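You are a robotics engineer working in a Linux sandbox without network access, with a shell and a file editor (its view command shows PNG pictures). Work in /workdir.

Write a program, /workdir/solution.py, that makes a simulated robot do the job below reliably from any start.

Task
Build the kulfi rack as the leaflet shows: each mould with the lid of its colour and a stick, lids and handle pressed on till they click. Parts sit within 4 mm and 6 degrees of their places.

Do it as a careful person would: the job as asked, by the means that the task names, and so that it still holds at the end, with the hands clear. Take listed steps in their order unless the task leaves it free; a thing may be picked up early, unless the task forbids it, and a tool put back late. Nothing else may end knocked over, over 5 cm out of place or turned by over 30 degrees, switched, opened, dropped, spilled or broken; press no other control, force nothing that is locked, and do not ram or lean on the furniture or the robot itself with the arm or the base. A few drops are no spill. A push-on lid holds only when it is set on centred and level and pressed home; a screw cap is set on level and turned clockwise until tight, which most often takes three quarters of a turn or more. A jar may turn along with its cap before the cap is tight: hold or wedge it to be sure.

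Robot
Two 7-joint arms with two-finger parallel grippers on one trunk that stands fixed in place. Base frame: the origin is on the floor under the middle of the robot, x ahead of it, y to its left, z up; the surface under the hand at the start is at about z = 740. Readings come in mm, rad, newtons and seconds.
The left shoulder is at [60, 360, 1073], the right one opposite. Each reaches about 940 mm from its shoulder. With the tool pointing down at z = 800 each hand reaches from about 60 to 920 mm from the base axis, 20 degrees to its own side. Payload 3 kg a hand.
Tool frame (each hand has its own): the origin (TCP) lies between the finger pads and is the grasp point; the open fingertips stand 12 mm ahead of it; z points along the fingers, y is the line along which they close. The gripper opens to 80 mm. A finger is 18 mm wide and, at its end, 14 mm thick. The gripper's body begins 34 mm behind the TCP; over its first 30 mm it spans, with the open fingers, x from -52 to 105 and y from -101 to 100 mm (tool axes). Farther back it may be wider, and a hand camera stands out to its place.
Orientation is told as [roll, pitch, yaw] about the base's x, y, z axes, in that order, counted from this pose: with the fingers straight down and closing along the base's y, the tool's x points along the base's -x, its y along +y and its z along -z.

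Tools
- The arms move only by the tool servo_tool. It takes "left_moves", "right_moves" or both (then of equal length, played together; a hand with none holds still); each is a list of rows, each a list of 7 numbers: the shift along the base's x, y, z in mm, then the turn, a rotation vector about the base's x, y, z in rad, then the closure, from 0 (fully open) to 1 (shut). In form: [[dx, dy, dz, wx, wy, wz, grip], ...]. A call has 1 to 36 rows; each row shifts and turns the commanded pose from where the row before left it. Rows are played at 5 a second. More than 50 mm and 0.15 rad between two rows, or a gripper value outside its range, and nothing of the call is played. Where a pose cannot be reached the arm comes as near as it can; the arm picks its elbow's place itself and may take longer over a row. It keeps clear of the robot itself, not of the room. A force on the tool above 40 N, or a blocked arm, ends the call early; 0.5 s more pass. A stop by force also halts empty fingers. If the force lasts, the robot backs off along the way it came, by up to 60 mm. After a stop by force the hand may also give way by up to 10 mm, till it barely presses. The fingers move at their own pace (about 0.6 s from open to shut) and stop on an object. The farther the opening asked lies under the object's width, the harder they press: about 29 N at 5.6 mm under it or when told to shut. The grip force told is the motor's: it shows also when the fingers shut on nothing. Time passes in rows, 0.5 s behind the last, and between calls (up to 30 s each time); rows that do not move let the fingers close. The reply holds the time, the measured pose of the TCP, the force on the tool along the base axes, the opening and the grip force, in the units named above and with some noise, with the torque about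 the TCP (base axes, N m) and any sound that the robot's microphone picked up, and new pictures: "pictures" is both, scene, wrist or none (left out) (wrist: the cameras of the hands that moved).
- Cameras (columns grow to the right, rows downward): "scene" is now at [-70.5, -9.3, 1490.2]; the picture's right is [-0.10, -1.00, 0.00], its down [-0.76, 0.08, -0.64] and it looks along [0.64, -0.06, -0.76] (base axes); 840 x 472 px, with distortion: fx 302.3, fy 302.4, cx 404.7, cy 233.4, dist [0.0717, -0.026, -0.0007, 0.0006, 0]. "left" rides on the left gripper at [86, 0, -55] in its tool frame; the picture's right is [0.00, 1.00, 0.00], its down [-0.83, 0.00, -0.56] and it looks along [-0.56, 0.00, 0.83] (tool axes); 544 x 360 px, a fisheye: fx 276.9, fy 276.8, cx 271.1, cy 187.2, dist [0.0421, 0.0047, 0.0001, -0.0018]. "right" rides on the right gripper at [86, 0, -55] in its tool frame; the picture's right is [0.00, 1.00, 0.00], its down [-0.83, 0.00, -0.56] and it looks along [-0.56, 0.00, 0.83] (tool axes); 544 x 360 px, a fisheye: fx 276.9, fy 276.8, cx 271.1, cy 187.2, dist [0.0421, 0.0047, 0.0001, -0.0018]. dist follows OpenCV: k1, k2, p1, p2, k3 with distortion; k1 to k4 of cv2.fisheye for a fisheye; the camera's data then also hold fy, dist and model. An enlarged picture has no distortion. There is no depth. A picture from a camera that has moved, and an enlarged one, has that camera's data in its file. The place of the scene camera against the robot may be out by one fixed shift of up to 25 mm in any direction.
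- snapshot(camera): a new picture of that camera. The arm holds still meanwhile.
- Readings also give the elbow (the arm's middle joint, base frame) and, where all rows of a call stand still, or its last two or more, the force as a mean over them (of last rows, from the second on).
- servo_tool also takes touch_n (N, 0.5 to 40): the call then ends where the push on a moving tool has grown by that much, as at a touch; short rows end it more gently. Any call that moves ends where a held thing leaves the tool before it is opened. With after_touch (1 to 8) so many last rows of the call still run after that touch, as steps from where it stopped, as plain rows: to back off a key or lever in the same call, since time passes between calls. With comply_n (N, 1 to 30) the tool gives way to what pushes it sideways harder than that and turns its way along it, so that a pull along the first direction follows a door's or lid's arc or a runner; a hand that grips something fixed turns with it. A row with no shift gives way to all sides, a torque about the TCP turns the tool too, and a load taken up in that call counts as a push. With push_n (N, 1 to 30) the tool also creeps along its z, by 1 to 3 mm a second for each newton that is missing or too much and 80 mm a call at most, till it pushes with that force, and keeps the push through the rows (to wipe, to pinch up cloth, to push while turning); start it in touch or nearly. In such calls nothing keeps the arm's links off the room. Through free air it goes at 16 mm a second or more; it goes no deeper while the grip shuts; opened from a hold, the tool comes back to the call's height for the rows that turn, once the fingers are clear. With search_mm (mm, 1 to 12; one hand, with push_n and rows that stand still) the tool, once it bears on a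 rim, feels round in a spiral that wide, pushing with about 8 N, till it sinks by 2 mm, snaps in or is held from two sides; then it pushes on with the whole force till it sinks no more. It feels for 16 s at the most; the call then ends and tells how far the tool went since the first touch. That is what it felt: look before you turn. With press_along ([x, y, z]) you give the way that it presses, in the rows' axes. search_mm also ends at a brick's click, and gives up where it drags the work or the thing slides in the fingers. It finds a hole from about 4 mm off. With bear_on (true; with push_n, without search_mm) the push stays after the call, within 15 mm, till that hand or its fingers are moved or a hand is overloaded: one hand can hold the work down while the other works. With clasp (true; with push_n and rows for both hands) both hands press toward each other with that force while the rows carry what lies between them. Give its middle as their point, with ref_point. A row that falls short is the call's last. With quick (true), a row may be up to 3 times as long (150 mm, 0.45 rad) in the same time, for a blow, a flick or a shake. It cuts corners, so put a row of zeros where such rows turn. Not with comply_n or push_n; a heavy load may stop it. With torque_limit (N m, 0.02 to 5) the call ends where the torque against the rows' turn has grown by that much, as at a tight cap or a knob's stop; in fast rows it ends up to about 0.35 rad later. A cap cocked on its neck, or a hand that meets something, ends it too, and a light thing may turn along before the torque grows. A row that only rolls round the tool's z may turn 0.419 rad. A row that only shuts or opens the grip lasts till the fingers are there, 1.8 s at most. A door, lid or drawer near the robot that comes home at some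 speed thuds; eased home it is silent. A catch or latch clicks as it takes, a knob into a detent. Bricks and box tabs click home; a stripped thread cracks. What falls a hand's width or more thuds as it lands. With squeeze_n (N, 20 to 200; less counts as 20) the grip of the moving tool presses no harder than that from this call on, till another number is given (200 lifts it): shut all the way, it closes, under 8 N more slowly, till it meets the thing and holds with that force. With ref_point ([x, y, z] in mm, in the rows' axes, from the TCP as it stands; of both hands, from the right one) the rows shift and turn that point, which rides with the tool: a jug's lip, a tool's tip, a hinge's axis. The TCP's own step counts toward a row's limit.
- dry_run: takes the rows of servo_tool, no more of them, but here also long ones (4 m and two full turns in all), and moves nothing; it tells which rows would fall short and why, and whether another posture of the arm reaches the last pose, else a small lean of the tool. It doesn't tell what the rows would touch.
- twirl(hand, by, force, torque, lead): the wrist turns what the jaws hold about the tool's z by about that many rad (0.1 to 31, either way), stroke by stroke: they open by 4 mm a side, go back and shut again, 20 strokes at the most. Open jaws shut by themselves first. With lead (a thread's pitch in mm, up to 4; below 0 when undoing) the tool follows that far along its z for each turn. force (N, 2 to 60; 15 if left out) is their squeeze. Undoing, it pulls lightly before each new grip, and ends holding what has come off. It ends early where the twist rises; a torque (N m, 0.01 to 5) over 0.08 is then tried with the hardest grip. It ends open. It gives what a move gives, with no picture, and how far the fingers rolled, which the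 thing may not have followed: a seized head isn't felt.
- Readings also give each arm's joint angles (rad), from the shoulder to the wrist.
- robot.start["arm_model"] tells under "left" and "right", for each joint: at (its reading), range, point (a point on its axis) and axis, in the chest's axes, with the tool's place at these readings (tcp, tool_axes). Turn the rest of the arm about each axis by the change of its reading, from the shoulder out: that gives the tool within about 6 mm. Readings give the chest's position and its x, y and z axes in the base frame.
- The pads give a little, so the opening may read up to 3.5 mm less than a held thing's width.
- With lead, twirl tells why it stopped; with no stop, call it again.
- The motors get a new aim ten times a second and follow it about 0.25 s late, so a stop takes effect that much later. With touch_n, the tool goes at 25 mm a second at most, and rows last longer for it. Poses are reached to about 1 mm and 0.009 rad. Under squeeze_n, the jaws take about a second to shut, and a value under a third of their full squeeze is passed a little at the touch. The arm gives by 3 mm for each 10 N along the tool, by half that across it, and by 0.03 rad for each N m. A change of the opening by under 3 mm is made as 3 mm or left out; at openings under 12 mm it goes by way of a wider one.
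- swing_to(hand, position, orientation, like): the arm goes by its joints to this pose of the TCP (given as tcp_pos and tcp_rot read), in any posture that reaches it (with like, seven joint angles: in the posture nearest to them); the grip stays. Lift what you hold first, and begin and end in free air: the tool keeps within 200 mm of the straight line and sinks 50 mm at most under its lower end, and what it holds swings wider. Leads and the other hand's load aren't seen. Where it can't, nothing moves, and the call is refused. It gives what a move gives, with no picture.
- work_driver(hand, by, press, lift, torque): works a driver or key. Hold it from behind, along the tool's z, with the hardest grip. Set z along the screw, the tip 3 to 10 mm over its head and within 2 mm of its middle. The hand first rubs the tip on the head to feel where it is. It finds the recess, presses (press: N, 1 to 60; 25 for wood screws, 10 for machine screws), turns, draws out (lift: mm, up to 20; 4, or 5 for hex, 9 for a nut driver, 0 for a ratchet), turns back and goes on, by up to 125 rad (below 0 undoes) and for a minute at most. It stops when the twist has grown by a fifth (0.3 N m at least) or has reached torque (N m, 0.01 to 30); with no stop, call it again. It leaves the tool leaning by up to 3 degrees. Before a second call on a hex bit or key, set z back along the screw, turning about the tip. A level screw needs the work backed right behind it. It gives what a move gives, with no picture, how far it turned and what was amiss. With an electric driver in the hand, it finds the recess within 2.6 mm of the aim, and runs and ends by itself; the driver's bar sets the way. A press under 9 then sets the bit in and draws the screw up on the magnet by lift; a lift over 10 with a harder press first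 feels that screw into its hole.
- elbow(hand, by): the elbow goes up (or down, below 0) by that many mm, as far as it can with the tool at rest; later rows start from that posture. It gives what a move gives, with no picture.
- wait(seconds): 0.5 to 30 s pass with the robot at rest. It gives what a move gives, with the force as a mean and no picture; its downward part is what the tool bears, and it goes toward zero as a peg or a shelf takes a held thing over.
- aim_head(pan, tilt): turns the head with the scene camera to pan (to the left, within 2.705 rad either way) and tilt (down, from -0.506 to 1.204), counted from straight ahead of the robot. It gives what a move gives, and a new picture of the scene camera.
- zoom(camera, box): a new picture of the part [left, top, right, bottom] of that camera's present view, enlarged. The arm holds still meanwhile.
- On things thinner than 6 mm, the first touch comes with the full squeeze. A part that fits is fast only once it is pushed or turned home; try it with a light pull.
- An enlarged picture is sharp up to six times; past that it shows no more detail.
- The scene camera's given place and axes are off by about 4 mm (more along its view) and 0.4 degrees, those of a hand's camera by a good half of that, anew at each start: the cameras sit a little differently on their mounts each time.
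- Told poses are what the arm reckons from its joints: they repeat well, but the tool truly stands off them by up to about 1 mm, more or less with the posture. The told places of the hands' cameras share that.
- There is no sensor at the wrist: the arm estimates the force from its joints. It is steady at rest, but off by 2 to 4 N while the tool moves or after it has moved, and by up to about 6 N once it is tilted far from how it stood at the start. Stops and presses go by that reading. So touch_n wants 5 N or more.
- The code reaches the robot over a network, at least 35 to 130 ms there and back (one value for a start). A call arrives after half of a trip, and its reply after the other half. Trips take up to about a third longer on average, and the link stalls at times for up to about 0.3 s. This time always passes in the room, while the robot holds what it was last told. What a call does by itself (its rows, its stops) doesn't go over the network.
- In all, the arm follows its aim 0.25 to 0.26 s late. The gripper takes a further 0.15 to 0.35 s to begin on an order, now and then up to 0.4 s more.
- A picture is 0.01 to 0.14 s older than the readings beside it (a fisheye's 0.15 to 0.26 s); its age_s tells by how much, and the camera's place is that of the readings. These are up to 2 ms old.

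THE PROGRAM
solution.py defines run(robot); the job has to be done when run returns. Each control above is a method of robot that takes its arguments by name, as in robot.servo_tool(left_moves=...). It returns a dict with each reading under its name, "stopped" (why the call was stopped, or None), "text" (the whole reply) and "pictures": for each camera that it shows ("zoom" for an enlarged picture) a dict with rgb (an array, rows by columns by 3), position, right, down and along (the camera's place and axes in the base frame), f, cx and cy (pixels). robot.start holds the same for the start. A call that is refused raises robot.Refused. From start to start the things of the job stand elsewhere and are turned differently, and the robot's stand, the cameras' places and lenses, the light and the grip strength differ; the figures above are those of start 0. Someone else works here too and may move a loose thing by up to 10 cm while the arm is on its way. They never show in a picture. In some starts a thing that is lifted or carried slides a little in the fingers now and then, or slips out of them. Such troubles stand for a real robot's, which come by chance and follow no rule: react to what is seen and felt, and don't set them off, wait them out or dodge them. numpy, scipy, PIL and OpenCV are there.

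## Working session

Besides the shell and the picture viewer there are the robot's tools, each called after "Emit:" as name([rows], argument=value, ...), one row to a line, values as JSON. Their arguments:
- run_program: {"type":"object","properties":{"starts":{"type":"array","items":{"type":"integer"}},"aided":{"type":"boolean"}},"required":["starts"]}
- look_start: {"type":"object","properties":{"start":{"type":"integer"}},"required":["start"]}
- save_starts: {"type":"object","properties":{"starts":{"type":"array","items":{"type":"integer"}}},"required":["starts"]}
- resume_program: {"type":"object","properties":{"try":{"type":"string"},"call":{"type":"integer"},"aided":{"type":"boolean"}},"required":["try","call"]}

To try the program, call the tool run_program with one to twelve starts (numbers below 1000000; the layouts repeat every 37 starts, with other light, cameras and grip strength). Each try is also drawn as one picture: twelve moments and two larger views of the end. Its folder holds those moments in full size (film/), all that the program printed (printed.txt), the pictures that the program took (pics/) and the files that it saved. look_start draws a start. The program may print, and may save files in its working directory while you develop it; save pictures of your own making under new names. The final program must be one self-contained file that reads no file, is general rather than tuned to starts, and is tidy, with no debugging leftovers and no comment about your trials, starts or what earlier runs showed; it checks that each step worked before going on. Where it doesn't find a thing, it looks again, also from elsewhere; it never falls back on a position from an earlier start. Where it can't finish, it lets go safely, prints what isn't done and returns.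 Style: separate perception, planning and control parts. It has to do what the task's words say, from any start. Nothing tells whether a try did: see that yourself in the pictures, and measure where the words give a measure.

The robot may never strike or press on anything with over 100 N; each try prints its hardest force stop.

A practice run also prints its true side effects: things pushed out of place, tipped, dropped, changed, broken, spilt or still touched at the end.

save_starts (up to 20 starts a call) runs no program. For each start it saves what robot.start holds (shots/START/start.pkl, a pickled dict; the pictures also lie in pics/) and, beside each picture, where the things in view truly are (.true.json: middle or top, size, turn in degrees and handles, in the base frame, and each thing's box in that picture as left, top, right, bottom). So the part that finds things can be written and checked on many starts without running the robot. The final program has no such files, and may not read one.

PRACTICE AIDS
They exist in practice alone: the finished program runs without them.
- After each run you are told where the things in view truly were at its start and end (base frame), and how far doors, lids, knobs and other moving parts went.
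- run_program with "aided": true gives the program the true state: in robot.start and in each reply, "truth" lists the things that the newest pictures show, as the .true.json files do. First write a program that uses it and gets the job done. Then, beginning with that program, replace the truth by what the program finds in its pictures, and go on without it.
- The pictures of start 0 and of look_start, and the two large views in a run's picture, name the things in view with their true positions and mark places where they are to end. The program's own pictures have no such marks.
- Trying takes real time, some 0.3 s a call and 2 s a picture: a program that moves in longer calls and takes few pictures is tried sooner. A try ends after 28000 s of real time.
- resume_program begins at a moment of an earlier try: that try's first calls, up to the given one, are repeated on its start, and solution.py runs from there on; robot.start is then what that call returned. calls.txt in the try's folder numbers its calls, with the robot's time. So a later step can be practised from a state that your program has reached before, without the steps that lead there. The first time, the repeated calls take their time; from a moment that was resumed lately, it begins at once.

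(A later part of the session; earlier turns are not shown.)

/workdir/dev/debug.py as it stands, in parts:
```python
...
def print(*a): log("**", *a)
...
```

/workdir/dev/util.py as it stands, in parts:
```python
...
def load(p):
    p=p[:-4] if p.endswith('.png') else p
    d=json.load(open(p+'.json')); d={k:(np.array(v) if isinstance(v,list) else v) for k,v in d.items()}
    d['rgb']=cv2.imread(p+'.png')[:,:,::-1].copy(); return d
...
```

```bash
cd /workdir; cat src/f_job.py; cat dev/debug.py; cat dev/x_skip.py; cat dev/util.py
```

```text
# ======================================================================================
# The job
# ======================================================================================

FOUND = 0.33    # the least quality of a fit that counts as seeing a part


def parking(side):
    return make_pose((310, 560 * SIDES[side], 1150)) @ FINGERS_DOWN


def raised(pose, height):
    return shifted(pose, height * UP)


def facing_away(pose):
    """The pose of a symmetric long part whose y points away from the robot."""
    return pose if pose[:2, 1] @ pose[:2, 3] > 0 else pose @ upright(0, 0, 0, np.pi)


@dataclass
class Step:
    """One part, the things that bear it, and its place: along the first of them and in height."""
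    name: str
    kind: Kind
    bearers: tuple
    level: float
    along: float = 0.0


class Builder:
    def __init__(self, robot):
        self.robot = robot
        self.arms = {side: Arm(robot, side) for side in SIDES}
        self.things = {}
        self.scene_shift = np.zeros(3)
        self.vacant = []
        self.held = None
        self.deck_seated = False

    # ---------------------------------------------------------------- seeing

    def add(self, name, shape, pose, colour=""):
        self.things[name] = Thing(name, shape, pose, colour)

    def others(self, *names):
        return [thing for name, thing in self.things.items() if name not in names]

    def blockers(self, arm, name):
        return self.others(name, "wall", "prop") + [Fingers(arm.pose, arm.gap)]

    def scene_view(self, points=None):
        """A picture of the scene camera, enlarged round these points if there are any."""
        if points is None:
            picture = self.scene = self.robot.snapshot(camera="scene")["pictures"]["scene"]
        else:
            whole = self.shifted_view(self.scene)
            pixels = np.clip(whole.project(points), 0, whole.rgb.shape[1::-1])
            box = [int(value) for value in (*pixels.min(0), *pixels.max(0))]
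            picture = self.robot.zoom(camera="scene", box=box)["pictures"]["zoom"]
        return self.shifted_view(picture)

    def shifted_view(self, picture):
        view = View(picture)
        view.pose = shifted(view.told, self.scene_shift)
        return view

    def calibrate_camera(self, arm):
        """Looks at the deck from four sides to learn how the hand's camera sits."""
        deck = self.things["deck"]
        offset = deck.middle - shoulder_of(arm.side)
        middle = np.arctan2(offset[1], offset[0]) - 45 * DEG * SIDES[arm.side]
        level, sightings = TABLE + (20 if not self.deck_seated else 58), []
        for turn, height in ((35, 225), (-25, 200), (-85, 215), (95, 205)):
            tool = upright(*deck.middle[:2], level + height, middle + turn * DEG * SIDES[arm.side])
            self.travel(arm, tool @ FINGERS_DOWN @ make_pose((50, 0, 0)))
            if not any(a.calibrated for a in self.arms.values()) and not sightings:
                seen = find(arm.look(), DECK_ON_TRAY if level < TABLE + 30 else
                            replace(DECK_ON_TRAY, rest=upright(0, 0, level), probes=DECK_ON_TRAY.probes[:1]),
                            "", deck.middle, 130, height=6)
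                deck.pose = facing_away(seen[0][1])
            view = arm.look(deck.balls()[:, :3])
            freedom = Freedom(deck.pose, (8, 8, 6, 0, 0, 0.02), (20, 20, 8, 0.01, 0.02, 0.1))
            fit = measure([view], deck, freedom, self.blockers(arm, "deck"))
            if fit.quality > 0.5:
                sightings.append((view, fit.pose))
        arm.correction, deck.pose, error = calibrate(sightings, level)
        arm.calibrated = True
        print(f"{arm.side} camera calibrated to {error:.1f} mm")

    def survey(self):
        for arm in self.arms.values():
            arm.move(raised(arm.aim, max(parking(arm.side)[2, 3] - arm.aim[2, 3], 0)), parking(arm.side))
        whole = self.scene_view()
        score, pose = find(whole, DECK_ON_TRAY, "", (550, 50), 600, height=25)[0]
        self.add("deck", DECK, facing_away(pose))
        frame = self.things["deck"].pose
        views = [self.scene_view(carry(frame, spread(us, (-130, 480), (-20, 110))))
                 for us in ((-520, -40), (-260, 260), (40, 520))]
        middle = views[1]
        ray = make_pose(pose[:3, 3])
        ray[:3, :3] = middle.pose[:3, :3]
        apparent = measure([middle], self.things["deck"],
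                           Freedom(ray, (4, 4, 35, 0, 0, 0), (20, 20, 60, 0.007, 0.007, 0.02))).pose
        arm = self.arms["left" if frame[1, 3] > 150 else "right"]
        self.calibrate_camera(arm)
        frame = self.things["deck"].pose
        self.scene_shift = frame[:3, 3] - apparent[:3, 3]
        views = [self.shifted_view(view.picture) for view in views]

        def best(stance, colour, centre, radius, among=views):
            found = [item for view in among for item in
                     find(view, stance, colour, centre, radius, self.others("wall", "prop"), 0.2)[:1]]
            return max(found, key=lambda item: item[0])[1]

        self.add("handle", HANDLE, facing_away(best(HANDLE_ON_TRAY, "", carry(frame, (0, 45, 0)), 60, views[1:2])))
        self.add("base", BASE, facing_away(best(BASE_ON_TABLE, "", carry(frame, (0, 160, 0)), 200, views[1:2])))
        base = self.things["base"].pose
        leaflet = best(LEAFLET_STANDING, "", carry(base, (-50, 130, 0)), 220, [self.shifted_view(whole.picture)])
        self.add("leaflet", LEAFLET, leaflet)
        self.add("prop", LEAFLET_PROP, leaflet)
        self.add("wall", WALL, leaflet @ make_pose((0, wall_distance(views[2], leaflet), 0)))
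        holder = best(HOLDER_ON_TABLE, "", base[:3, 3], 560)
        self.add("holder", HOLDER, holder)
        for number, x in enumerate(POST_STANDS):
            self.add(f"post {number + 1}", POST, holder @ make_pose((x, 0, 0)))
        for number, x in enumerate(STICK_STANDS):
            self.add(f"stick {number + 1}", STICK, holder @ make_pose((x, STICK_ROW, 0)))
        for name, stance in (("mould", MOULD_STANDING), ("lid", LID_FLAT)):
            for colour in MOULD_PLACES:
                self.add(f"{colour} {name}", stance.shape, best(stance, colour, base[:3, 3], 600), colour)

    def freedom(self, thing, reach, focus=None):
        """How a thing that stands somewhere may be off the pose where it is thought to be."""
        freedom = resting_freedom(thing, thing.shape.half_length > 50, reach, 0.3)
        if thing.shape is STICK:
            return Freedom(make_pose(carry(thing.pose, (0, 0, 115))), (reach, reach, 0, 0.03, 0.03, 0),
                           (2 * reach, 2 * reach, 0.3, 0.03, 0.03, 1e-3))
        if focus is not None:
            return Freedom(make_pose(focus), (reach, reach, 0, 0, 0, 0.02), (*freedom.sigmas[:5], 0.03))
        return freedom

    def sight(self, arm, thing, views, freedom):
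        fit = measure(views, thing, freedom, self.blockers(arm, thing.name))
        if fit.quality < FOUND:
            raise Setback(f"the {thing.name} is not where it was")
        thing.pose = fit.pose

    # ---------------------------------------------------------------- moving

    def travel(self, arm, goal):
        load = self.held and replace(self.held, pose=self.hold)
        obstacles = Obstacles(self.others(load.name if load else ""))
        arm.move(*plan_route(arm.side, arm.aim, goal, obstacles, arm.gap, load), step=28 if load else 42)
        if load:
            self.held.pose = arm.pose @ self.hold

    def take_arm(self, side):
        for arm in self.arms.values():
            if arm.side != side and np.linalg.norm((arm.pose - parking(arm.side))[:3, 3]) > 20:
                self.travel(arm, parking(arm.side))
        if not self.arms[side].calibrated:
            self.calibrate_camera(self.arms[side])
        return self.arms[side]

    # ---------------------------------------------------------------- steps

    def seat(self, step):
        """The pose that the step's part is to have."""
        first, last = self.things[step.bearers[0]].pose, self.things[step.bearers[-1]].pose
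        if len(step.bearers) == 2:
            (x, y), (dx, dy) = (first + last)[:2, 3] / 2, (last - first)[:2, 3]
            return upright(x, y, step.level, np.arctan2(dy, dx))
        x, y, _ = carry(first, (step.along, 0, self.things[step.bearers[0]].shape.middle[2]))
        return upright(x, y, step.level)

    def pick(self, arm, thing, kind, grip):
        look = 50 + 0.45 * thing.shape.half_length
        arm.opening = max(kind.opening, 50) if kind is STICKS else kind.opening
        self.travel(arm, raised(above_table(thing.pose @ grip), look))
        before = thing.pose
        self.sight(arm, thing, [arm.look(thing.balls()[:, :3], 14)], self.freedom(thing, 13))
        grasp = thing.pose @ grip
        if kind.grip_yaw is None:
            grasp[:3, :3] = (before @ grip)[:3, :3]
        grasp = above_table(grasp)
        arm.opening = kind.opening
        top = thing.balls()[:, 2].max()
        arm.go_to(raised(grasp, max(top - grasp[2, 3], 0) + 22))
        if arm.lower(grasp[2, 3], touch=10, step=5) and arm.pose[2, 3] > grasp[2, 3] + 2.5:
            raise Setback(f"the fingers met something on the way to the {thing.name}")
        arm.go_to(grasp, within=0.8)
        arm.set_fingers(0)
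        if abs(arm.gap - kind.width) > 3:
            raise Setback(f"the fingers closed to {arm.gap:.0f} mm, not on the {thing.name}")
        self.held, self.hold = thing, np.linalg.inv(arm.pose) @ thing.pose
        self.hold[1, 3] -= carry(self.hold, (0, 0, kind.grip_height))[1]
        self.vacant.append(thing.pose)
        arm.move(raised(arm.aim, 48), step=12)

    def measure_hold(self, arm, views):
        thing = self.held
        thing.pose = arm.pose @ self.hold
        frame = make_pose(arm.pose[:3, 3])
        across = arm.pose[:3, 1]
        frame[:3, :3] = np.c_[arm.pose[:3, 0], across, arm.pose[:3, 2]]
        freedom = Freedom(frame, (4, 0, 7, 0, 0.12, 0), (1.5, 0.8, 1.5, 0.01, 0.05, 0.01))
        self.sight(arm, thing, views, freedom)
        self.hold = np.linalg.inv(arm.pose) @ thing.pose

    def tool_for(self, arm, kind, seat):
        """The tool pose, nearest in turn to the present one, that puts the held part at a seat."""
        turn = yaw_of(np.linalg.inv(seat) @ arm.pose @ self.hold)
        if kind.grip_yaw is not None:
            turn = np.pi * round(turn / np.pi)
        return seat @ upright(0, 0, 0, turn) @ np.linalg.inv(self.hold)

    def look_at_seat(self, arm, step):
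        seat, held = self.seat(step), self.held.balls()[:, :3]
        if step.kind is HANDLES:
            self.measure_hold(arm, [arm.look(held[np.linalg.norm(held - arm.pose[:3, 3], axis=1) < 50].tolist() + [carry(arm.pose @ self.hold, (x, 0, 0)) for x in PIN_PLACES if (self.hold @ (x, 0, 0, 1))[0] < 0])])
            return
        spots = [carry(seat, (x, 0, step.kind.depth)) for x in (PIN_PLACES if len(step.bearers) == 2 else [0])]
        views = []
        for name, spot_ in zip(step.bearers, spots):
            bearer = self.things[name].balls()[:, :3]
            views.append(arm.look(np.vstack([held[np.linalg.norm((held - spot_)[:, :2], axis=1) < 60],
                                             bearer[np.linalg.norm(bearer - spot_, axis=1) < 45]])))
        self.measure_hold(arm, views)
        for name, spot_, view in zip(step.bearers, spots, views):
            bearer = self.things[name]
            self.sight(arm, bearer, [view], self.freedom(bearer, 8, spot_ if bearer.shape.half_length > 50 else None))

    def insert(self, arm, step):
        kind = step.kind
        goal = self.tool_for(arm, kind, self.seat(step))
        arm.go_to(raised(goal, kind.depth + 6), within=0.5)
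        arm.heard = ""
        if kind.depth > 25:
            arm.lower(goal[2, 3] + 8, touch=9, step=5)
        if kind.depth <= 25 or arm.pose[2, 3] < goal[2, 3] + 10:
            arm.lower(goal[2, 3] - 4, touch=9, step=2)
        print("height", arm.pose[2, 3] - goal[2, 3])
        if arm.pose[2, 3] > goal[2, 3] + 3:
            arm.feel_for_hole(12)
            print("height after search", arm.pose[2, 3] - goal[2, 3])
        if arm.pose[2, 3] > goal[2, 3] + 3.5:
            raise Setback(f"the {step.name} does not go in")
        if kind.snaps:
            for force in (20, 28, 34):
                if arm.heard.count("snap") >= len(step.bearers):
                    break
                arm.lower(arm.aim[2, 3] - 4 - 0.35 * force, touch=force, step=1.5)
                print("pressed", force, arm.pose[2, 3] - goal[2, 3], arm.heard)
            print("heard", arm.heard)
        arm.move(raised(arm.pose, 0.5), step=5)

    def release(self, arm, kind, seat):
        thing, self.held = self.held, None
        thing.pose = arm.pose @ self.hold
        thing.pose = upright(*thing.pose[:2, 3], seat[2, 3], yaw_of(thing.pose))
        arm.set_fingers(kind.opening)
        arm.move(raised(arm.aim, 50 + 0.45 * thing.shape.half_length), step=15)
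        freedom = self.freedom(thing, 4)
        freedom = replace(freedom, ranges=(4, 4, 4, *freedom.ranges[3:]), sigmas=(4, 4, 2, 0.03, 0.03, freedom.sigmas[5]))
        fit = measure([arm.look(thing.balls()[:, :3])], thing, freedom, self.blockers(arm, thing.name))
        print("check", thing.name, round(fit.quality, 2), (fit.pose - seat)[:3, 3].round(1), round(lean_of(fit.pose) / DEG, 1))
        if thing.shape is DECK:
            thing.pose = facing_away(thing.pose)
            self.deck_seated = True

    def choose(self, kind, thing, goal):
        plans = plan_transfers(kind, thing.pose, goal, Obstacles(self.others(thing.name)), SIDES)
        return plans[0] if plans else None

    def do(self, step):
        thing, kind = self.things[step.name], step.kind
        plan = self.choose(kind, thing, self.seat(step))
        if plan is None:
            raise Setback(f"no way to bring the {step.name} to its place")
        arm = self.take_arm(plan.side)
        if kind is HANDLES:
            for name in step.bearers:
                post = self.things[name]
                tool = upright(*post.pose[:2, 3], 935, yaw_of(self.things["deck"].pose) + np.pi / 2) @ FINGERS_DOWN
                arm.opening = 80
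                self.travel(arm, tool)
                self.sight(arm, post, [arm.look(post.balls()[:, :3])], self.freedom(post, 4))
        self.pick(arm, thing, kind, plan.pick)
        self.travel(arm, raised(self.seat(step) @ plan.place, kind.hover))
        self.look_at_seat(arm, step)
        self.insert(arm, step)
        self.release(arm, kind, self.seat(step))

    def steps(self):
        posts = ("post 1", "post 2")
        yield from (Step(name, POSTS, ("base",), TABLE + 10, x) for name, x in zip(posts, PIN_PLACES))
        yield Step("deck", DECKS, posts, TABLE + 58)
        yield from (Step(f"{colour} mould", MOULDS, ("deck",), TABLE + 10, x) for colour, x in MOULD_PLACES.items())
        yield from (Step(f"{colour} lid", LIDS, (f"{colour} mould",), TABLE + 87.5) for colour in MOULD_PLACES)
        yield from (Step(f"stick {number + 1}", STICKS, (f"{colour} lid",), TABLE + 15) for number, colour in enumerate(MOULD_PLACES))
        yield Step("handle", HANDLES, posts, TABLE + 63)

    def build(self):
        self.survey()
        for step in self.steps():
            self.do(step)


def run(robot):
    try:
        Builder(robot).build()
    except Setback as why:
        print("Not done:", why)


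# ---- practice logging (never part of the final program)
import builtins, json, os, pickle, time, traceback
np.set_printoptions(precision=1, suppress=True, linewidth=200)
LOG = open("log.txt", "w"); STATE = {"t": 0, "n": 0, "truth": [], "pic": 0}
def log(*a): builtins.print("%5.0f" % STATE["t"], *a, file=LOG, flush=True)
def print(*a): log("**", *a)
JOINTS = []
class Spy:
    def __init__(s, r): s.r = r; s.start = r.start; s.Refused = r.Refused
    def __getattr__(s, name):
        def call(**k):
            out = getattr(s.r, name)(**k); STATE["n"] += 1; STATE["t"] = out.get("time_s", STATE["t"])
            if out.get("pictures"):
                T = out.get("truth") or []; STATE["truth"] = T["things"] if isinstance(T, dict) else T
                for p in out["pictures"].values(): p["_truth"] = STATE["truth"]; p["_call"] = STATE["n"]
            extra = [l for l in out["text"].split("\n") if not l.startswith(("left_", "right_", "time_s", "chest", "head pan", "pictures", "truth", "left joints", "right joints"))]
            extra = [l.replace("the force on the tool changed by as much as was asked", "TOUCH").split("; the commanded pose")[0] for l in extra if not l.startswith("stops so far")]
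            if name == "servo_tool":
                h = "left" if "left_moves" in k else "right"; JOINTS.append((STATE["n"], h, out[h + "_tcp_pos"], out[h + "_tcp_rot"], out[h + "_joint angles"], out[h + "_elbow"], out[h + "_wrist_torque"], out[h + "_finger_force"]))
                h = "left" if "left_moves" in k else "right"
                log("   #%d" % STATE["n"], h[0], len(k[h + "_moves"]), {a: b for a, b in k.items() if "moves" not in a} or "", np.array(out[h + "_tcp_pos"]), np.degrees(out[h + "_tcp_rot"]), "F", np.array(out[h + "_wrist_force"]), "gap", out[h + "_finger_gap"], *extra)
            elif name not in ("zoom", "snapshot"): log("   #%d" % STATE["n"], name, *extra)
            return out
        return call
FITS = []
_measure = measure
def measure(views, thing, freedom, others=(), tries=3):
    fit = _measure(views, thing, freedom, others, tries)
    if thing.name:
        new = replace(thing, pose=fit.pose); key = thing.name.split()[0] if thing.name[-1].isdigit() else thing.name.split()[-1]
        T = [t for t in views[0].picture.get("_truth", []) if t["name"].endswith(key) and thing.colour in t["name"]]
        mid = carry(fit.pose, (0, 0, {"post": 34, "deck": 2.5, "mould": 42.5, "lid": 9.5, "stick": 62.5, "base": 13}.get(key, 0)))
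        t = min(T, key=lambda t: np.linalg.norm(t["centre"] - mid)) if T else None
        log(" fit%d" % len(FITS), thing.name, "q%.2f" % fit.quality, "d", new.middle - thing.middle, "lean %.1f" % (lean_of(fit.pose) / DEG), "dyaw %.1f" % (wrap(yaw_of(fit.pose) - yaw_of(thing.pose)) / DEG), *(("ERR", mid - t["centre"], "tilt", t["tilt"]) if t else ()))
        FITS.append(dict(name=thing.name, colour=thing.colour, calls=[v.picture["_call"] for v in views], cams=[v.pose for v in views], positions=[np.array(v.picture["position"]) for v in views], fs=[v.picture["f"] for v in views], cxs=[(v.picture["cx"], v.picture["cy"]) for v in views], before=thing.pose, pose=fit.pose, q=fit.quality, freedom=(freedom.frame, freedom.ranges, freedom.sigmas), truth=t,
                         others=[(o.name, o.pose) if isinstance(o, Thing) else (o.gap, o.pose) for o in others]))
        pickle.dump(FITS, open("fits.pkl", "wb"))
    return fit
_plan = plan_transfers
def plan_transfers(kind, *a, **k):
    plans = _plan(kind, *a, **k)
    log(" plans", ["%s%+.0f:%.0f" % (p.side[0], np.degrees(np.arcsin(p.pick[2, 0])), p.cost) for p in plans[:4]]); return plans
_do = Builder.do
def do(self, step, *a, **k): log("STEP", step.name); return _do(self, step, *a, **k)
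Builder.do = do
_run = run
def run(robot):
    try: _run(Spy(robot))
    except Exception: log(traceback.format_exc()); builtins.print(traceback.format_exc()[-600:])
    pickle.dump(JOINTS, open("joints.pkl", "wb")); LOG.close(); builtins.print(*[l[:150] for l in open("log.txt").read().splitlines() if "**" in l][-1:], sep="\n")
def build(self):
    self.survey(); bad = set()
    for step in self.steps():
        if bad & set(step.bearers): bad.add(step.name); continue
        try: self.do(step)
        except Setback as why:
            bad.add(step.name); log("** FAIL", step.name, why); self.held = None
            for arm in self.arms.values():
                if np.linalg.norm((arm.pose - parking(arm.side))[:3, 3]) > 20:
                    arm.look(); arm.set_fingers(60); arm.move(raised(arm.aim, 60)); v = arm.look()
                    log("truth", [(t["name"], t["centre"], t["tilt"]) for t in v.picture["_truth"] if t["tilt"] > 5])
    for arm in self.arms.values(): self.travel(arm, parking(arm.side))
    self.scene_view(); self.scene_view(self.things["base"].balls()[:, :3] @ np.eye(3) + np.array([[0, 0, 0], [0, 0, 190]])[np.arange(len(BASE.balls)) % 2])
    log("** failed:", sorted(bad))
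Builder.build = build
import sys, json, glob, types, numpy as np, cv2
sys.path.insert(0,'/workdir')
def source(upto='z'):
    return ''.join(open(f).read() for f in sorted(glob.glob('/workdir/src/*.py')) if f.split('/')[-1][0]<=upto)
def module(upto='z'):
    m=types.ModuleType('sol'); sys.modules['sol']=m; open('/tmp/sol.py','w').write(source(upto))
    exec(compile(source(upto),'/tmp/sol.py','exec'),m.__dict__); return m
def load(p):
    p=p[:-4] if p.endswith('.png') else p
    d=json.load(open(p+'.json')); d={k:(np.array(v) if isinstance(v,list) else v) for k,v in d.items()}
    d['rgb']=cv2.imread(p+'.png')[:,:,::-1].copy(); return d
def draw(S,view,items,k=1,text='',crop=False):
    """items: (thing, others)"""
    im=cv2.resize(view.rgb[:,:,::-1].astype(np.uint8),None,fx=k,fy=k,interpolation=cv2.INTER_CUBIC); allp=[]
    for t,o in items:
        P,n=S.visible_edges(view,t,o)
        uv=(view.project(S.carry(t.pose,P))+0.5)*k-0.5; allp.append(uv)
        for u in uv: cv2.circle(im,(int(round(u[0]*16)),int(round(u[1]*16))),14,(255,255,0),-1,cv2.LINE_AA,4)
    if crop and len(np.vstack(allp)):
        a=np.vstack(allp); c=(a.min(0)+a.max(0))/2; h=(a.max(0)-a.min(0)).max()/2+15
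        im=cv2.getRectSubPix(im,(int(2*h),int(2*h)),tuple(map(float,c)))
    if crop: im=cv2.resize(im,(crop,crop),interpolation=cv2.INTER_AREA)
    cv2.putText(im,text,(3,14),0,0.5,(0,0,0),3); cv2.putText(im,text,(3,14),0,0.5,(0,255,255),1)
    return im
def sheet(ims,cols,out='/tmp/m.png',w=None):
    if w: ims=[cv2.resize(i,(w,int(w*i.shape[0]/i.shape[1])),interpolation=cv2.INTER_AREA) for i in ims]
    h=max(i.shape[0] for i in ims); w=max(i.shape[1] for i in ims); rows=-(-len(ims)//cols)
    M=np.zeros((rows*h,cols*w,3),np.uint8)
    for n,i in enumerate(ims): M[n//cols*h:n//cols*h+i.shape[0],n%cols*w:n%cols*w+i.shape[1]]=i
    cv2.imwrite(out,M)
np.set_printoptions(precision=2,suppress=True,linewidth=170)
```

View /workdir/start0/pics/000_scene.png

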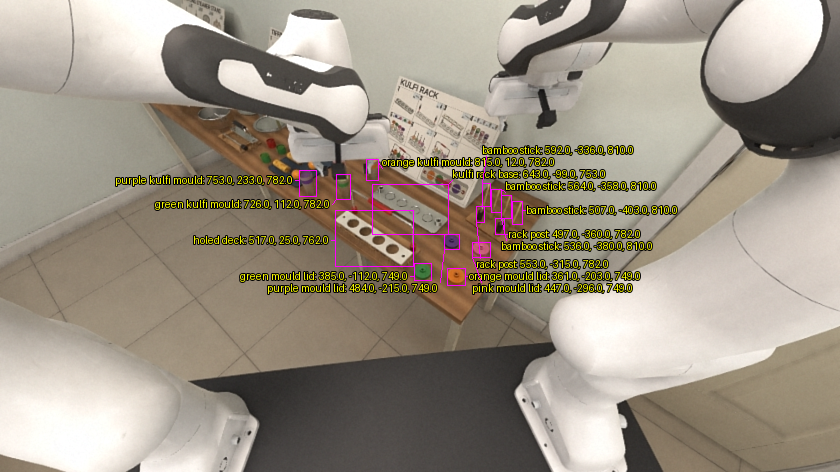

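```bash
cd /workdir; ls runs; ls runs/*018* | head -30; cat dev/t6.py; cat dev/fits.py; cat dev/last.py; cat dev/t12.py; python3 - <<'E'
import json
d=json.load(open('shots/0/pics/000_scene.true.json'))
print(type(d)); print(json.dumps(d)[:3000])
E
```

```text
002_start1
004_start5
005_start5
006_start5
007_start5
008_start5
009_start5
010_start5
011_start5
012_start0
012_start1
013_start43
013_start46
013_start48
013_start53
013_start55
013_start60
013_start64
013_start65
013_start69
013_start72
014_start14
015_start5
016_start5
017_start0
017_start2
017_start3
017_start4
018_start10
018_start13
018_start15
018_start16
018_start17
018_start18
018_start19
018_start20
018_start6
018_start7
018_start8
018_start9
runs/018_start10:
calls.txt
film
film.png
fits.pkl
joints.pkl
log.txt
pics
printed.txt
solution.py

runs/018_start13:
calls.txt
film
film.png
fits.pkl
joints.pkl
log.txt
pics
printed.txt
solution.py

runs/018_start15:
calls.txt
film
film.png
fits.pkl
joints.pkl
log.txt
pics
from util import *
import time
S=module('d')
def layout(T):
    th={}
    for t in T:
        n=t['name']; c=t['centre']; z=t['foot_top_z'][0]; y=np.radians(t['yaw'])
        if 'base' in n or 'deck' in n:
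            if np.sin(y)>0: y+=np.pi
        sh={'base':S.BASE,'post':S.POST,'deck':S.DECK,'mould':S.MOULD,'lid':S.LID,'stick':S.STICK}[n.split()[-1]]
        k=n.split()[-1]; k=n.split()[0]+' '+k if k in('mould','lid') else k
        if k in('post','stick'): k+=str(sum(q.startswith(k) for q in th))
        th[k]=S.Thing(k,sh,S.upright(c[0],c[1],z,y))
    th['handle']=S.Thing('handle',S.HANDLE,th['deck'].pose@S.make_pose((0,45.5,-11)))
    b=th['base'].pose; v=max([115]+[S.inside_frame(b,t.pose[:3,3])[1]+30 for t in th.values() if abs(S.inside_frame(b,t.pose[:3,3])[0])<170])
    th['leaflet']=S.Thing('l',S.LEAFLET,b@S.make_pose((-25,v,0))); th['back']=S.Thing('b',S.LEAFLET_PROP,th['leaflet'].pose)
    return th
if __name__=='__main__':
  for i in map(int,sys.argv[1:]):
    T=json.load(open(f'/workdir/shots/{i}/pics/000_scene.true.json')); T=T['things'] if isinstance(T,dict) else T
    if len(T)<16:
        for c in('left','right'):
            U=json.load(open(f'/workdir/shots/{i}/pics/000_{c}.true.json')); U=U['things'] if isinstance(U,dict) else U
            T+=[u for u in U if not any(u['centre']==t['centre'] for t in T)]
    try: th=layout(T)
    except KeyError as e: print(i,'missing',e); continue
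    th['leaflet'].pose=th['back'].pose=np.array(json.load(open('leaf37.json'))[str(i)])
    th['wall']=S.Thing('w',S.WALL,th['leaflet'].pose@S.make_pose((0,245 if i in (13,33) else 215,0)))
    b=th['base'].pose; at=lambda x,z:b@S.make_pose((x,0,z)); t0=time.time()
    steps=[('post0',S.POSTS,at(-122,10)),('post1',S.POSTS,at(122,10)),('deck',S.DECKS,at(0,58))]+[(c+' mould',S.MOULDS,at(x,10)) for c,x in S.MOULD_PLACES.items()]+[(c+' lid',S.LIDS,at(x,87)) for c,x in S.MOULD_PLACES.items()]+[('stick%d'%k,S.STICKS,at(x,15)) for k,x in enumerate(S.MOULD_PLACES.values())]+[('handle',S.HANDLES,at(0,63))]
    out=[]; notes=[]
    for n,kind,goal in steps:
        if n not in th: out.append('?'); continue
        obs=S.Obstacles([t for k,t in th.items() if k!=n]); pl=S.plan_transfers(kind,th[n].pose,goal,obs,['left','right'])
        if pl: p=pl[0]; out.append('%s%+d:%.0f'%(p.side[0],round(np.degrees(np.arcsin(-p.pick[2,0]))*-1),p.cost))
        else:
            out.append('XXX'); P=th[n].pose[:3,3]; sd=lambda P:[int(np.linalg.norm((P-S.shoulder_of(s))[:2])) for s in S.SIDES]
            near=sorted((int(np.linalg.norm((t.pose[:3,3]-P)[:2])),k) for k,t in th.items() if k!=n)[:3]
            ok=lambda G:[(s[0],round(np.degrees(np.arcsin(g[2,0])))) for s in S.SIDES for g in kind.grips() if any(S.strain(s,G@S.upright(0,0,0,a)@g)+S.crowding(obs,S.above_table(G@S.upright(0,0,0,a)@g),kind.opening)<1e9 for a in kind.spins())]
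            f=lambda L:' '.join('%s%d'%x for x in L)
            notes.append(f'   {i} {n} d{sd(P)} goal{sd(goal[:3,3])} {near} leaf{S.inside_frame(th["leaflet"].pose,P)[:2].round()}\n      pick: {f(ok(th[n].pose))}\n      place: {f(ok(goal))}')
        th[n].pose=goal
    print(i,' '.join(out),'%.0fs'%(time.time()-t0),file=open('/tmp/plans.txt','a')); print(*notes,sep='\n',end='\n'*bool(notes))
from util import *
import pickle, os
def shape_of(S,name):
    k=name.split()[0] if name[-1].isdigit() else name.split()[-1]
    return dict(post=S.POST,deck=S.DECK,mould=S.MOULD,lid=S.LID,stick=S.STICK,base=S.BASE,handle=S.HANDLE,holder=S.HOLDER,leaflet=S.LEAFLET,prop=S.LEAFLET_PROP,wall=S.WALL,tray=getattr(S,'TRAY',None))[k]
_idx={}
def views_of(S,run,f):
    if run not in _idx:
        _idx[run]=[(p,json.load(open(p))) for p in sorted(glob.glob(run+'/pics/*.json')) if 'true' not in p]
    out=[]
    for n,(pos,ff,cam) in enumerate(zip(f['positions'],f['fs'],f['cams'])):
        c=[(np.abs(np.array(d['position'])-pos).sum()+abs(d['f']-ff)+(abs(d['cx']-f['cxs'][n][0])+abs(d['cy']-f['cxs'][n][1]) if 'cxs' in f else 0),p) for p,d in _idx[run]]
        c.sort(key=lambda a:a[0]); best=[p for e,p in c if e<c[0][0]+1e-6]
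        v=S.View(load(best[min(n,len(best)-1)][:-5])); v.pose=cam; out.append(v)
    return out
def others_of(S,f): return [S.Thing(n,shape_of(S,n),p) if isinstance(n,str) else S.Fingers(p,n) for n,p in f['others']]
def get(S,run,i):
    f=pickle.load(open(run+'/fits.pkl','rb'))[i]
    return f,views_of(S,run,f),S.Thing(f['name'],shape_of(S,f['name']),f['pose'],f['colour']),others_of(S,f)
if __name__=='__main__':
    S=module(); run='/workdir/runs/'+sys.argv[1]; ims=[]
    for i in map(int,sys.argv[2:]):
        f,vs,t,o=get(S,run,i)
        for v in vs: ims.append(draw(S,v,[(t,o)],2,'%d %s q%.2f'%(i,t.name,f['q']),crop=490))
    sheet(ims,3)
# last.py run:n ... shows the n-th last wide pictures
from util import *
ims=[]
for a in sys.argv[1:]:
    r,pat,n=a.split(':'); p=sorted(glob.glob(f'/workdir/runs/{r}/pics/*{pat}*.png'))[int(n)]
    im=cv2.imread(p); im=cv2.resize(im,(500,int(500*im.shape[0]/im.shape[1])),interpolation=cv2.INTER_AREA)[:400]
    cv2.putText(im,r[4:]+' '+p.split('/')[-1],(3,14),0,0.5,(0,255,255),1); ims.append(im)
sheet(ims,3)
from util import *; import pickle
from scipy.spatial.transform import Rotation as R
S=module('d'); AM=pickle.load(open('/workdir/shots/2/start.pkl','rb'))['arm_model']
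def fk(side,q):
    m=AM[side]; T=np.eye(4); P=[]
    for p,a,at,x in zip(m['point'],m['axis'],m['at'],q):
        P.append(S.carry(T,p)+(0,0,1073)); T=T@S.make_pose(p)@S.make_pose(turn=np.array(a)*(x-at))@S.make_pose(-np.array(p))
    return P
if __name__=='__main__':
  rows=[]
  for r in sorted(glob.glob('/workdir/runs/018*')):
    for n,h,p,rot,q,e,tq,ff in pickle.load(open(r+'/joints.pkl','rb')):
        T=S.make_pose(p); T[:3,:3]=R.from_euler('xyz',rot).as_matrix(); T=T@S.FINGERS_DOWN
        fl,w,el,roll=S.posture(h,T); P=fk(h,q)
        rows.append((int(r.split('start')[1]),n,h=='left',np.linalg.norm(P[4]-w),P[4][2]-w[2],np.linalg.norm(el-e),np.degrees(roll),np.linalg.norm(w-S.shoulder_of(h)),np.linalg.norm(P[4]-S.shoulder_of(h)),*np.degrees(q),*p))
  A=np.array(rows); np.set_printoptions(precision=0)
  for s in np.unique(A[:,0]):
    B=A[A[:,0]==s]; print(int(s),'wrist err',np.percentile(B[:,3],[50,90,100]),'dz',B[:,4].min().round(),'elbow err',np.percentile(B[:,5],[50,90,100]))
  B=A[(A[:,0]==6)&(A[:,1]>95)&(A[:,1]<156)&(A[:,2]==0)]; print(B[:,1:])
  B=A[(A[:,0]==17)&(A[:,1]>19)&(A[:,1]<27)]; print(B[:,1:])
  B=A[(A[:,0]==8)][::14]; print(B[:,1:])
<class 'dict'>
{"time_s": 0.0, "things": [{"name": "kulfi rack base", "centre": [643.0, -99.0, 753.0], "size": [276.0, 84.0, 26.0], "yaw": -135.0, "tilt": 0, "foot_top_z": [740.0, 766.0], "box": [372, 184, 448, 234]}, {"name": "rack post", "centre": [553.0, -315.0, 782.0], "size": [18.0, 18.0, 68.0], "yaw": -142.0, "tilt": 0, "foot_top_z": [748.0, 816.0], "box": [476, 206, 484, 222]}, {"name": "rack post", "centre": [497.0, -360.0, 782.0], "size": [18.0, 18.0, 68.0], "yaw": -142.0, "tilt": 0, "foot_top_z": [748.0, 816.0], "box": [495, 218, 504, 234]}, {"name": "holed deck", "centre": [517.0, 25.0, 762.0], "size": [272.0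, 54.0, 5.0], "yaw": -135.0, "tilt": 0, "foot_top_z": [760.0, 765.0], "box": [335, 210, 413, 266]}, {"name": "orange kulfi mould", "centre": [815.0, 12.0, 782.0], "size": [41.0, 41.0, 85.0], "yaw": 180.0, "tilt": 0, "foot_top_z": [740.0, 825.0], "box": [366, 159, 378, 180]}, {"name": "bamboo stick", "centre": [592.0, -336.0, 810.0], "size": [5.0, 5.0, 125.0], "yaw": -142.0, "tilt": 0, "foot_top_z": [748.0, 873.0], "box": [482, 183, 490, 206]}, {"name": "green kulfi mould", "centre": [726.0, 112.0, 782.0], "size": [41.0, 41.0, 85.0], "yaw": -127.0, "tilt": 0, "foot_top_z": [740.0, 825.0], "box": [336, 174, 350, 199]}, {"name": "bamboo stick", "centre": [564.0, -358.0, 810.0], "size": [5.0, 5.0, 125.0], "yaw": -142.0, "tilt": 0, "foot_top_z": [748.0, 873.0], "box": [491, 189, 501, 212]}, {"name": "pink kulfi mould", "centre": [823.0, 127.0, 782.0], "size": [41.0, 41.0, 85.0], "yaw": -154.0, "tilt": 0, "foot_top_z": [740.0, 825.0]}, {"name": "bamboo stick", "centre": [536.0, -380.0, 810.0], "size": [5.0, 5.0, 125.0], "yaw": -142.0, "tilt": 0, "foot_top_z": [748.0, 873.0], "box": [501, 195, 511, 218]}, {"name": "purple kulfi mould", "centre": [753.0, 233.0, 782.0], "size": [41.0, 41.0, 85.0], "yaw": 120.0, "tilt": 0, "foot_top_z": [740.0, 825.0], "box": [299, 170, 316, 196]}, {"name": "bamboo stick", "centre": [507.0, -403.0, 810.0], "size": [5.0, 5.0, 125.0], "yaw": -142.0, "tilt": 0, "foot_top_z": [748.0, 873.0], "box": [512, 201, 522, 224]}, {"name": "orange mould lid", "centre": [361.0, -203.0, 749.0], "size": [47.0, 47.0, 19.0], "yaw": -171.0, "tilt": 0, "foot_top_z": [740.0, 759.0], "box": [447, 268, 465, 285]}, {"name": "green mould lid", "centre": [385.0, -112.0, 749.0], "size": [47.0, 47.0, 19.0], "yaw": -136.0, "tilt": 0, "foot_top_z": [740.0, 759.0], "box": [414,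 263, 431, 280]}, {"name": "pink mould lid", "centre": [447.0, -296.0, 749.0], "size": [47.0, 47.0, 19.0], "yaw": 147.0, "tilt": 0, "foot_top_z": [740.0, 759.0], "box": [472, 242, 490, 257]}, {"name": "purple mould lid", "centre": [484.0, -215.0, 749.0], "size": [47.0, 47.0, 19.0], "yaw": -67.0, "tilt": 0, "foot_top_z": [740.0, 759.0], "box": [444, 234, 459, 249]}]}
```

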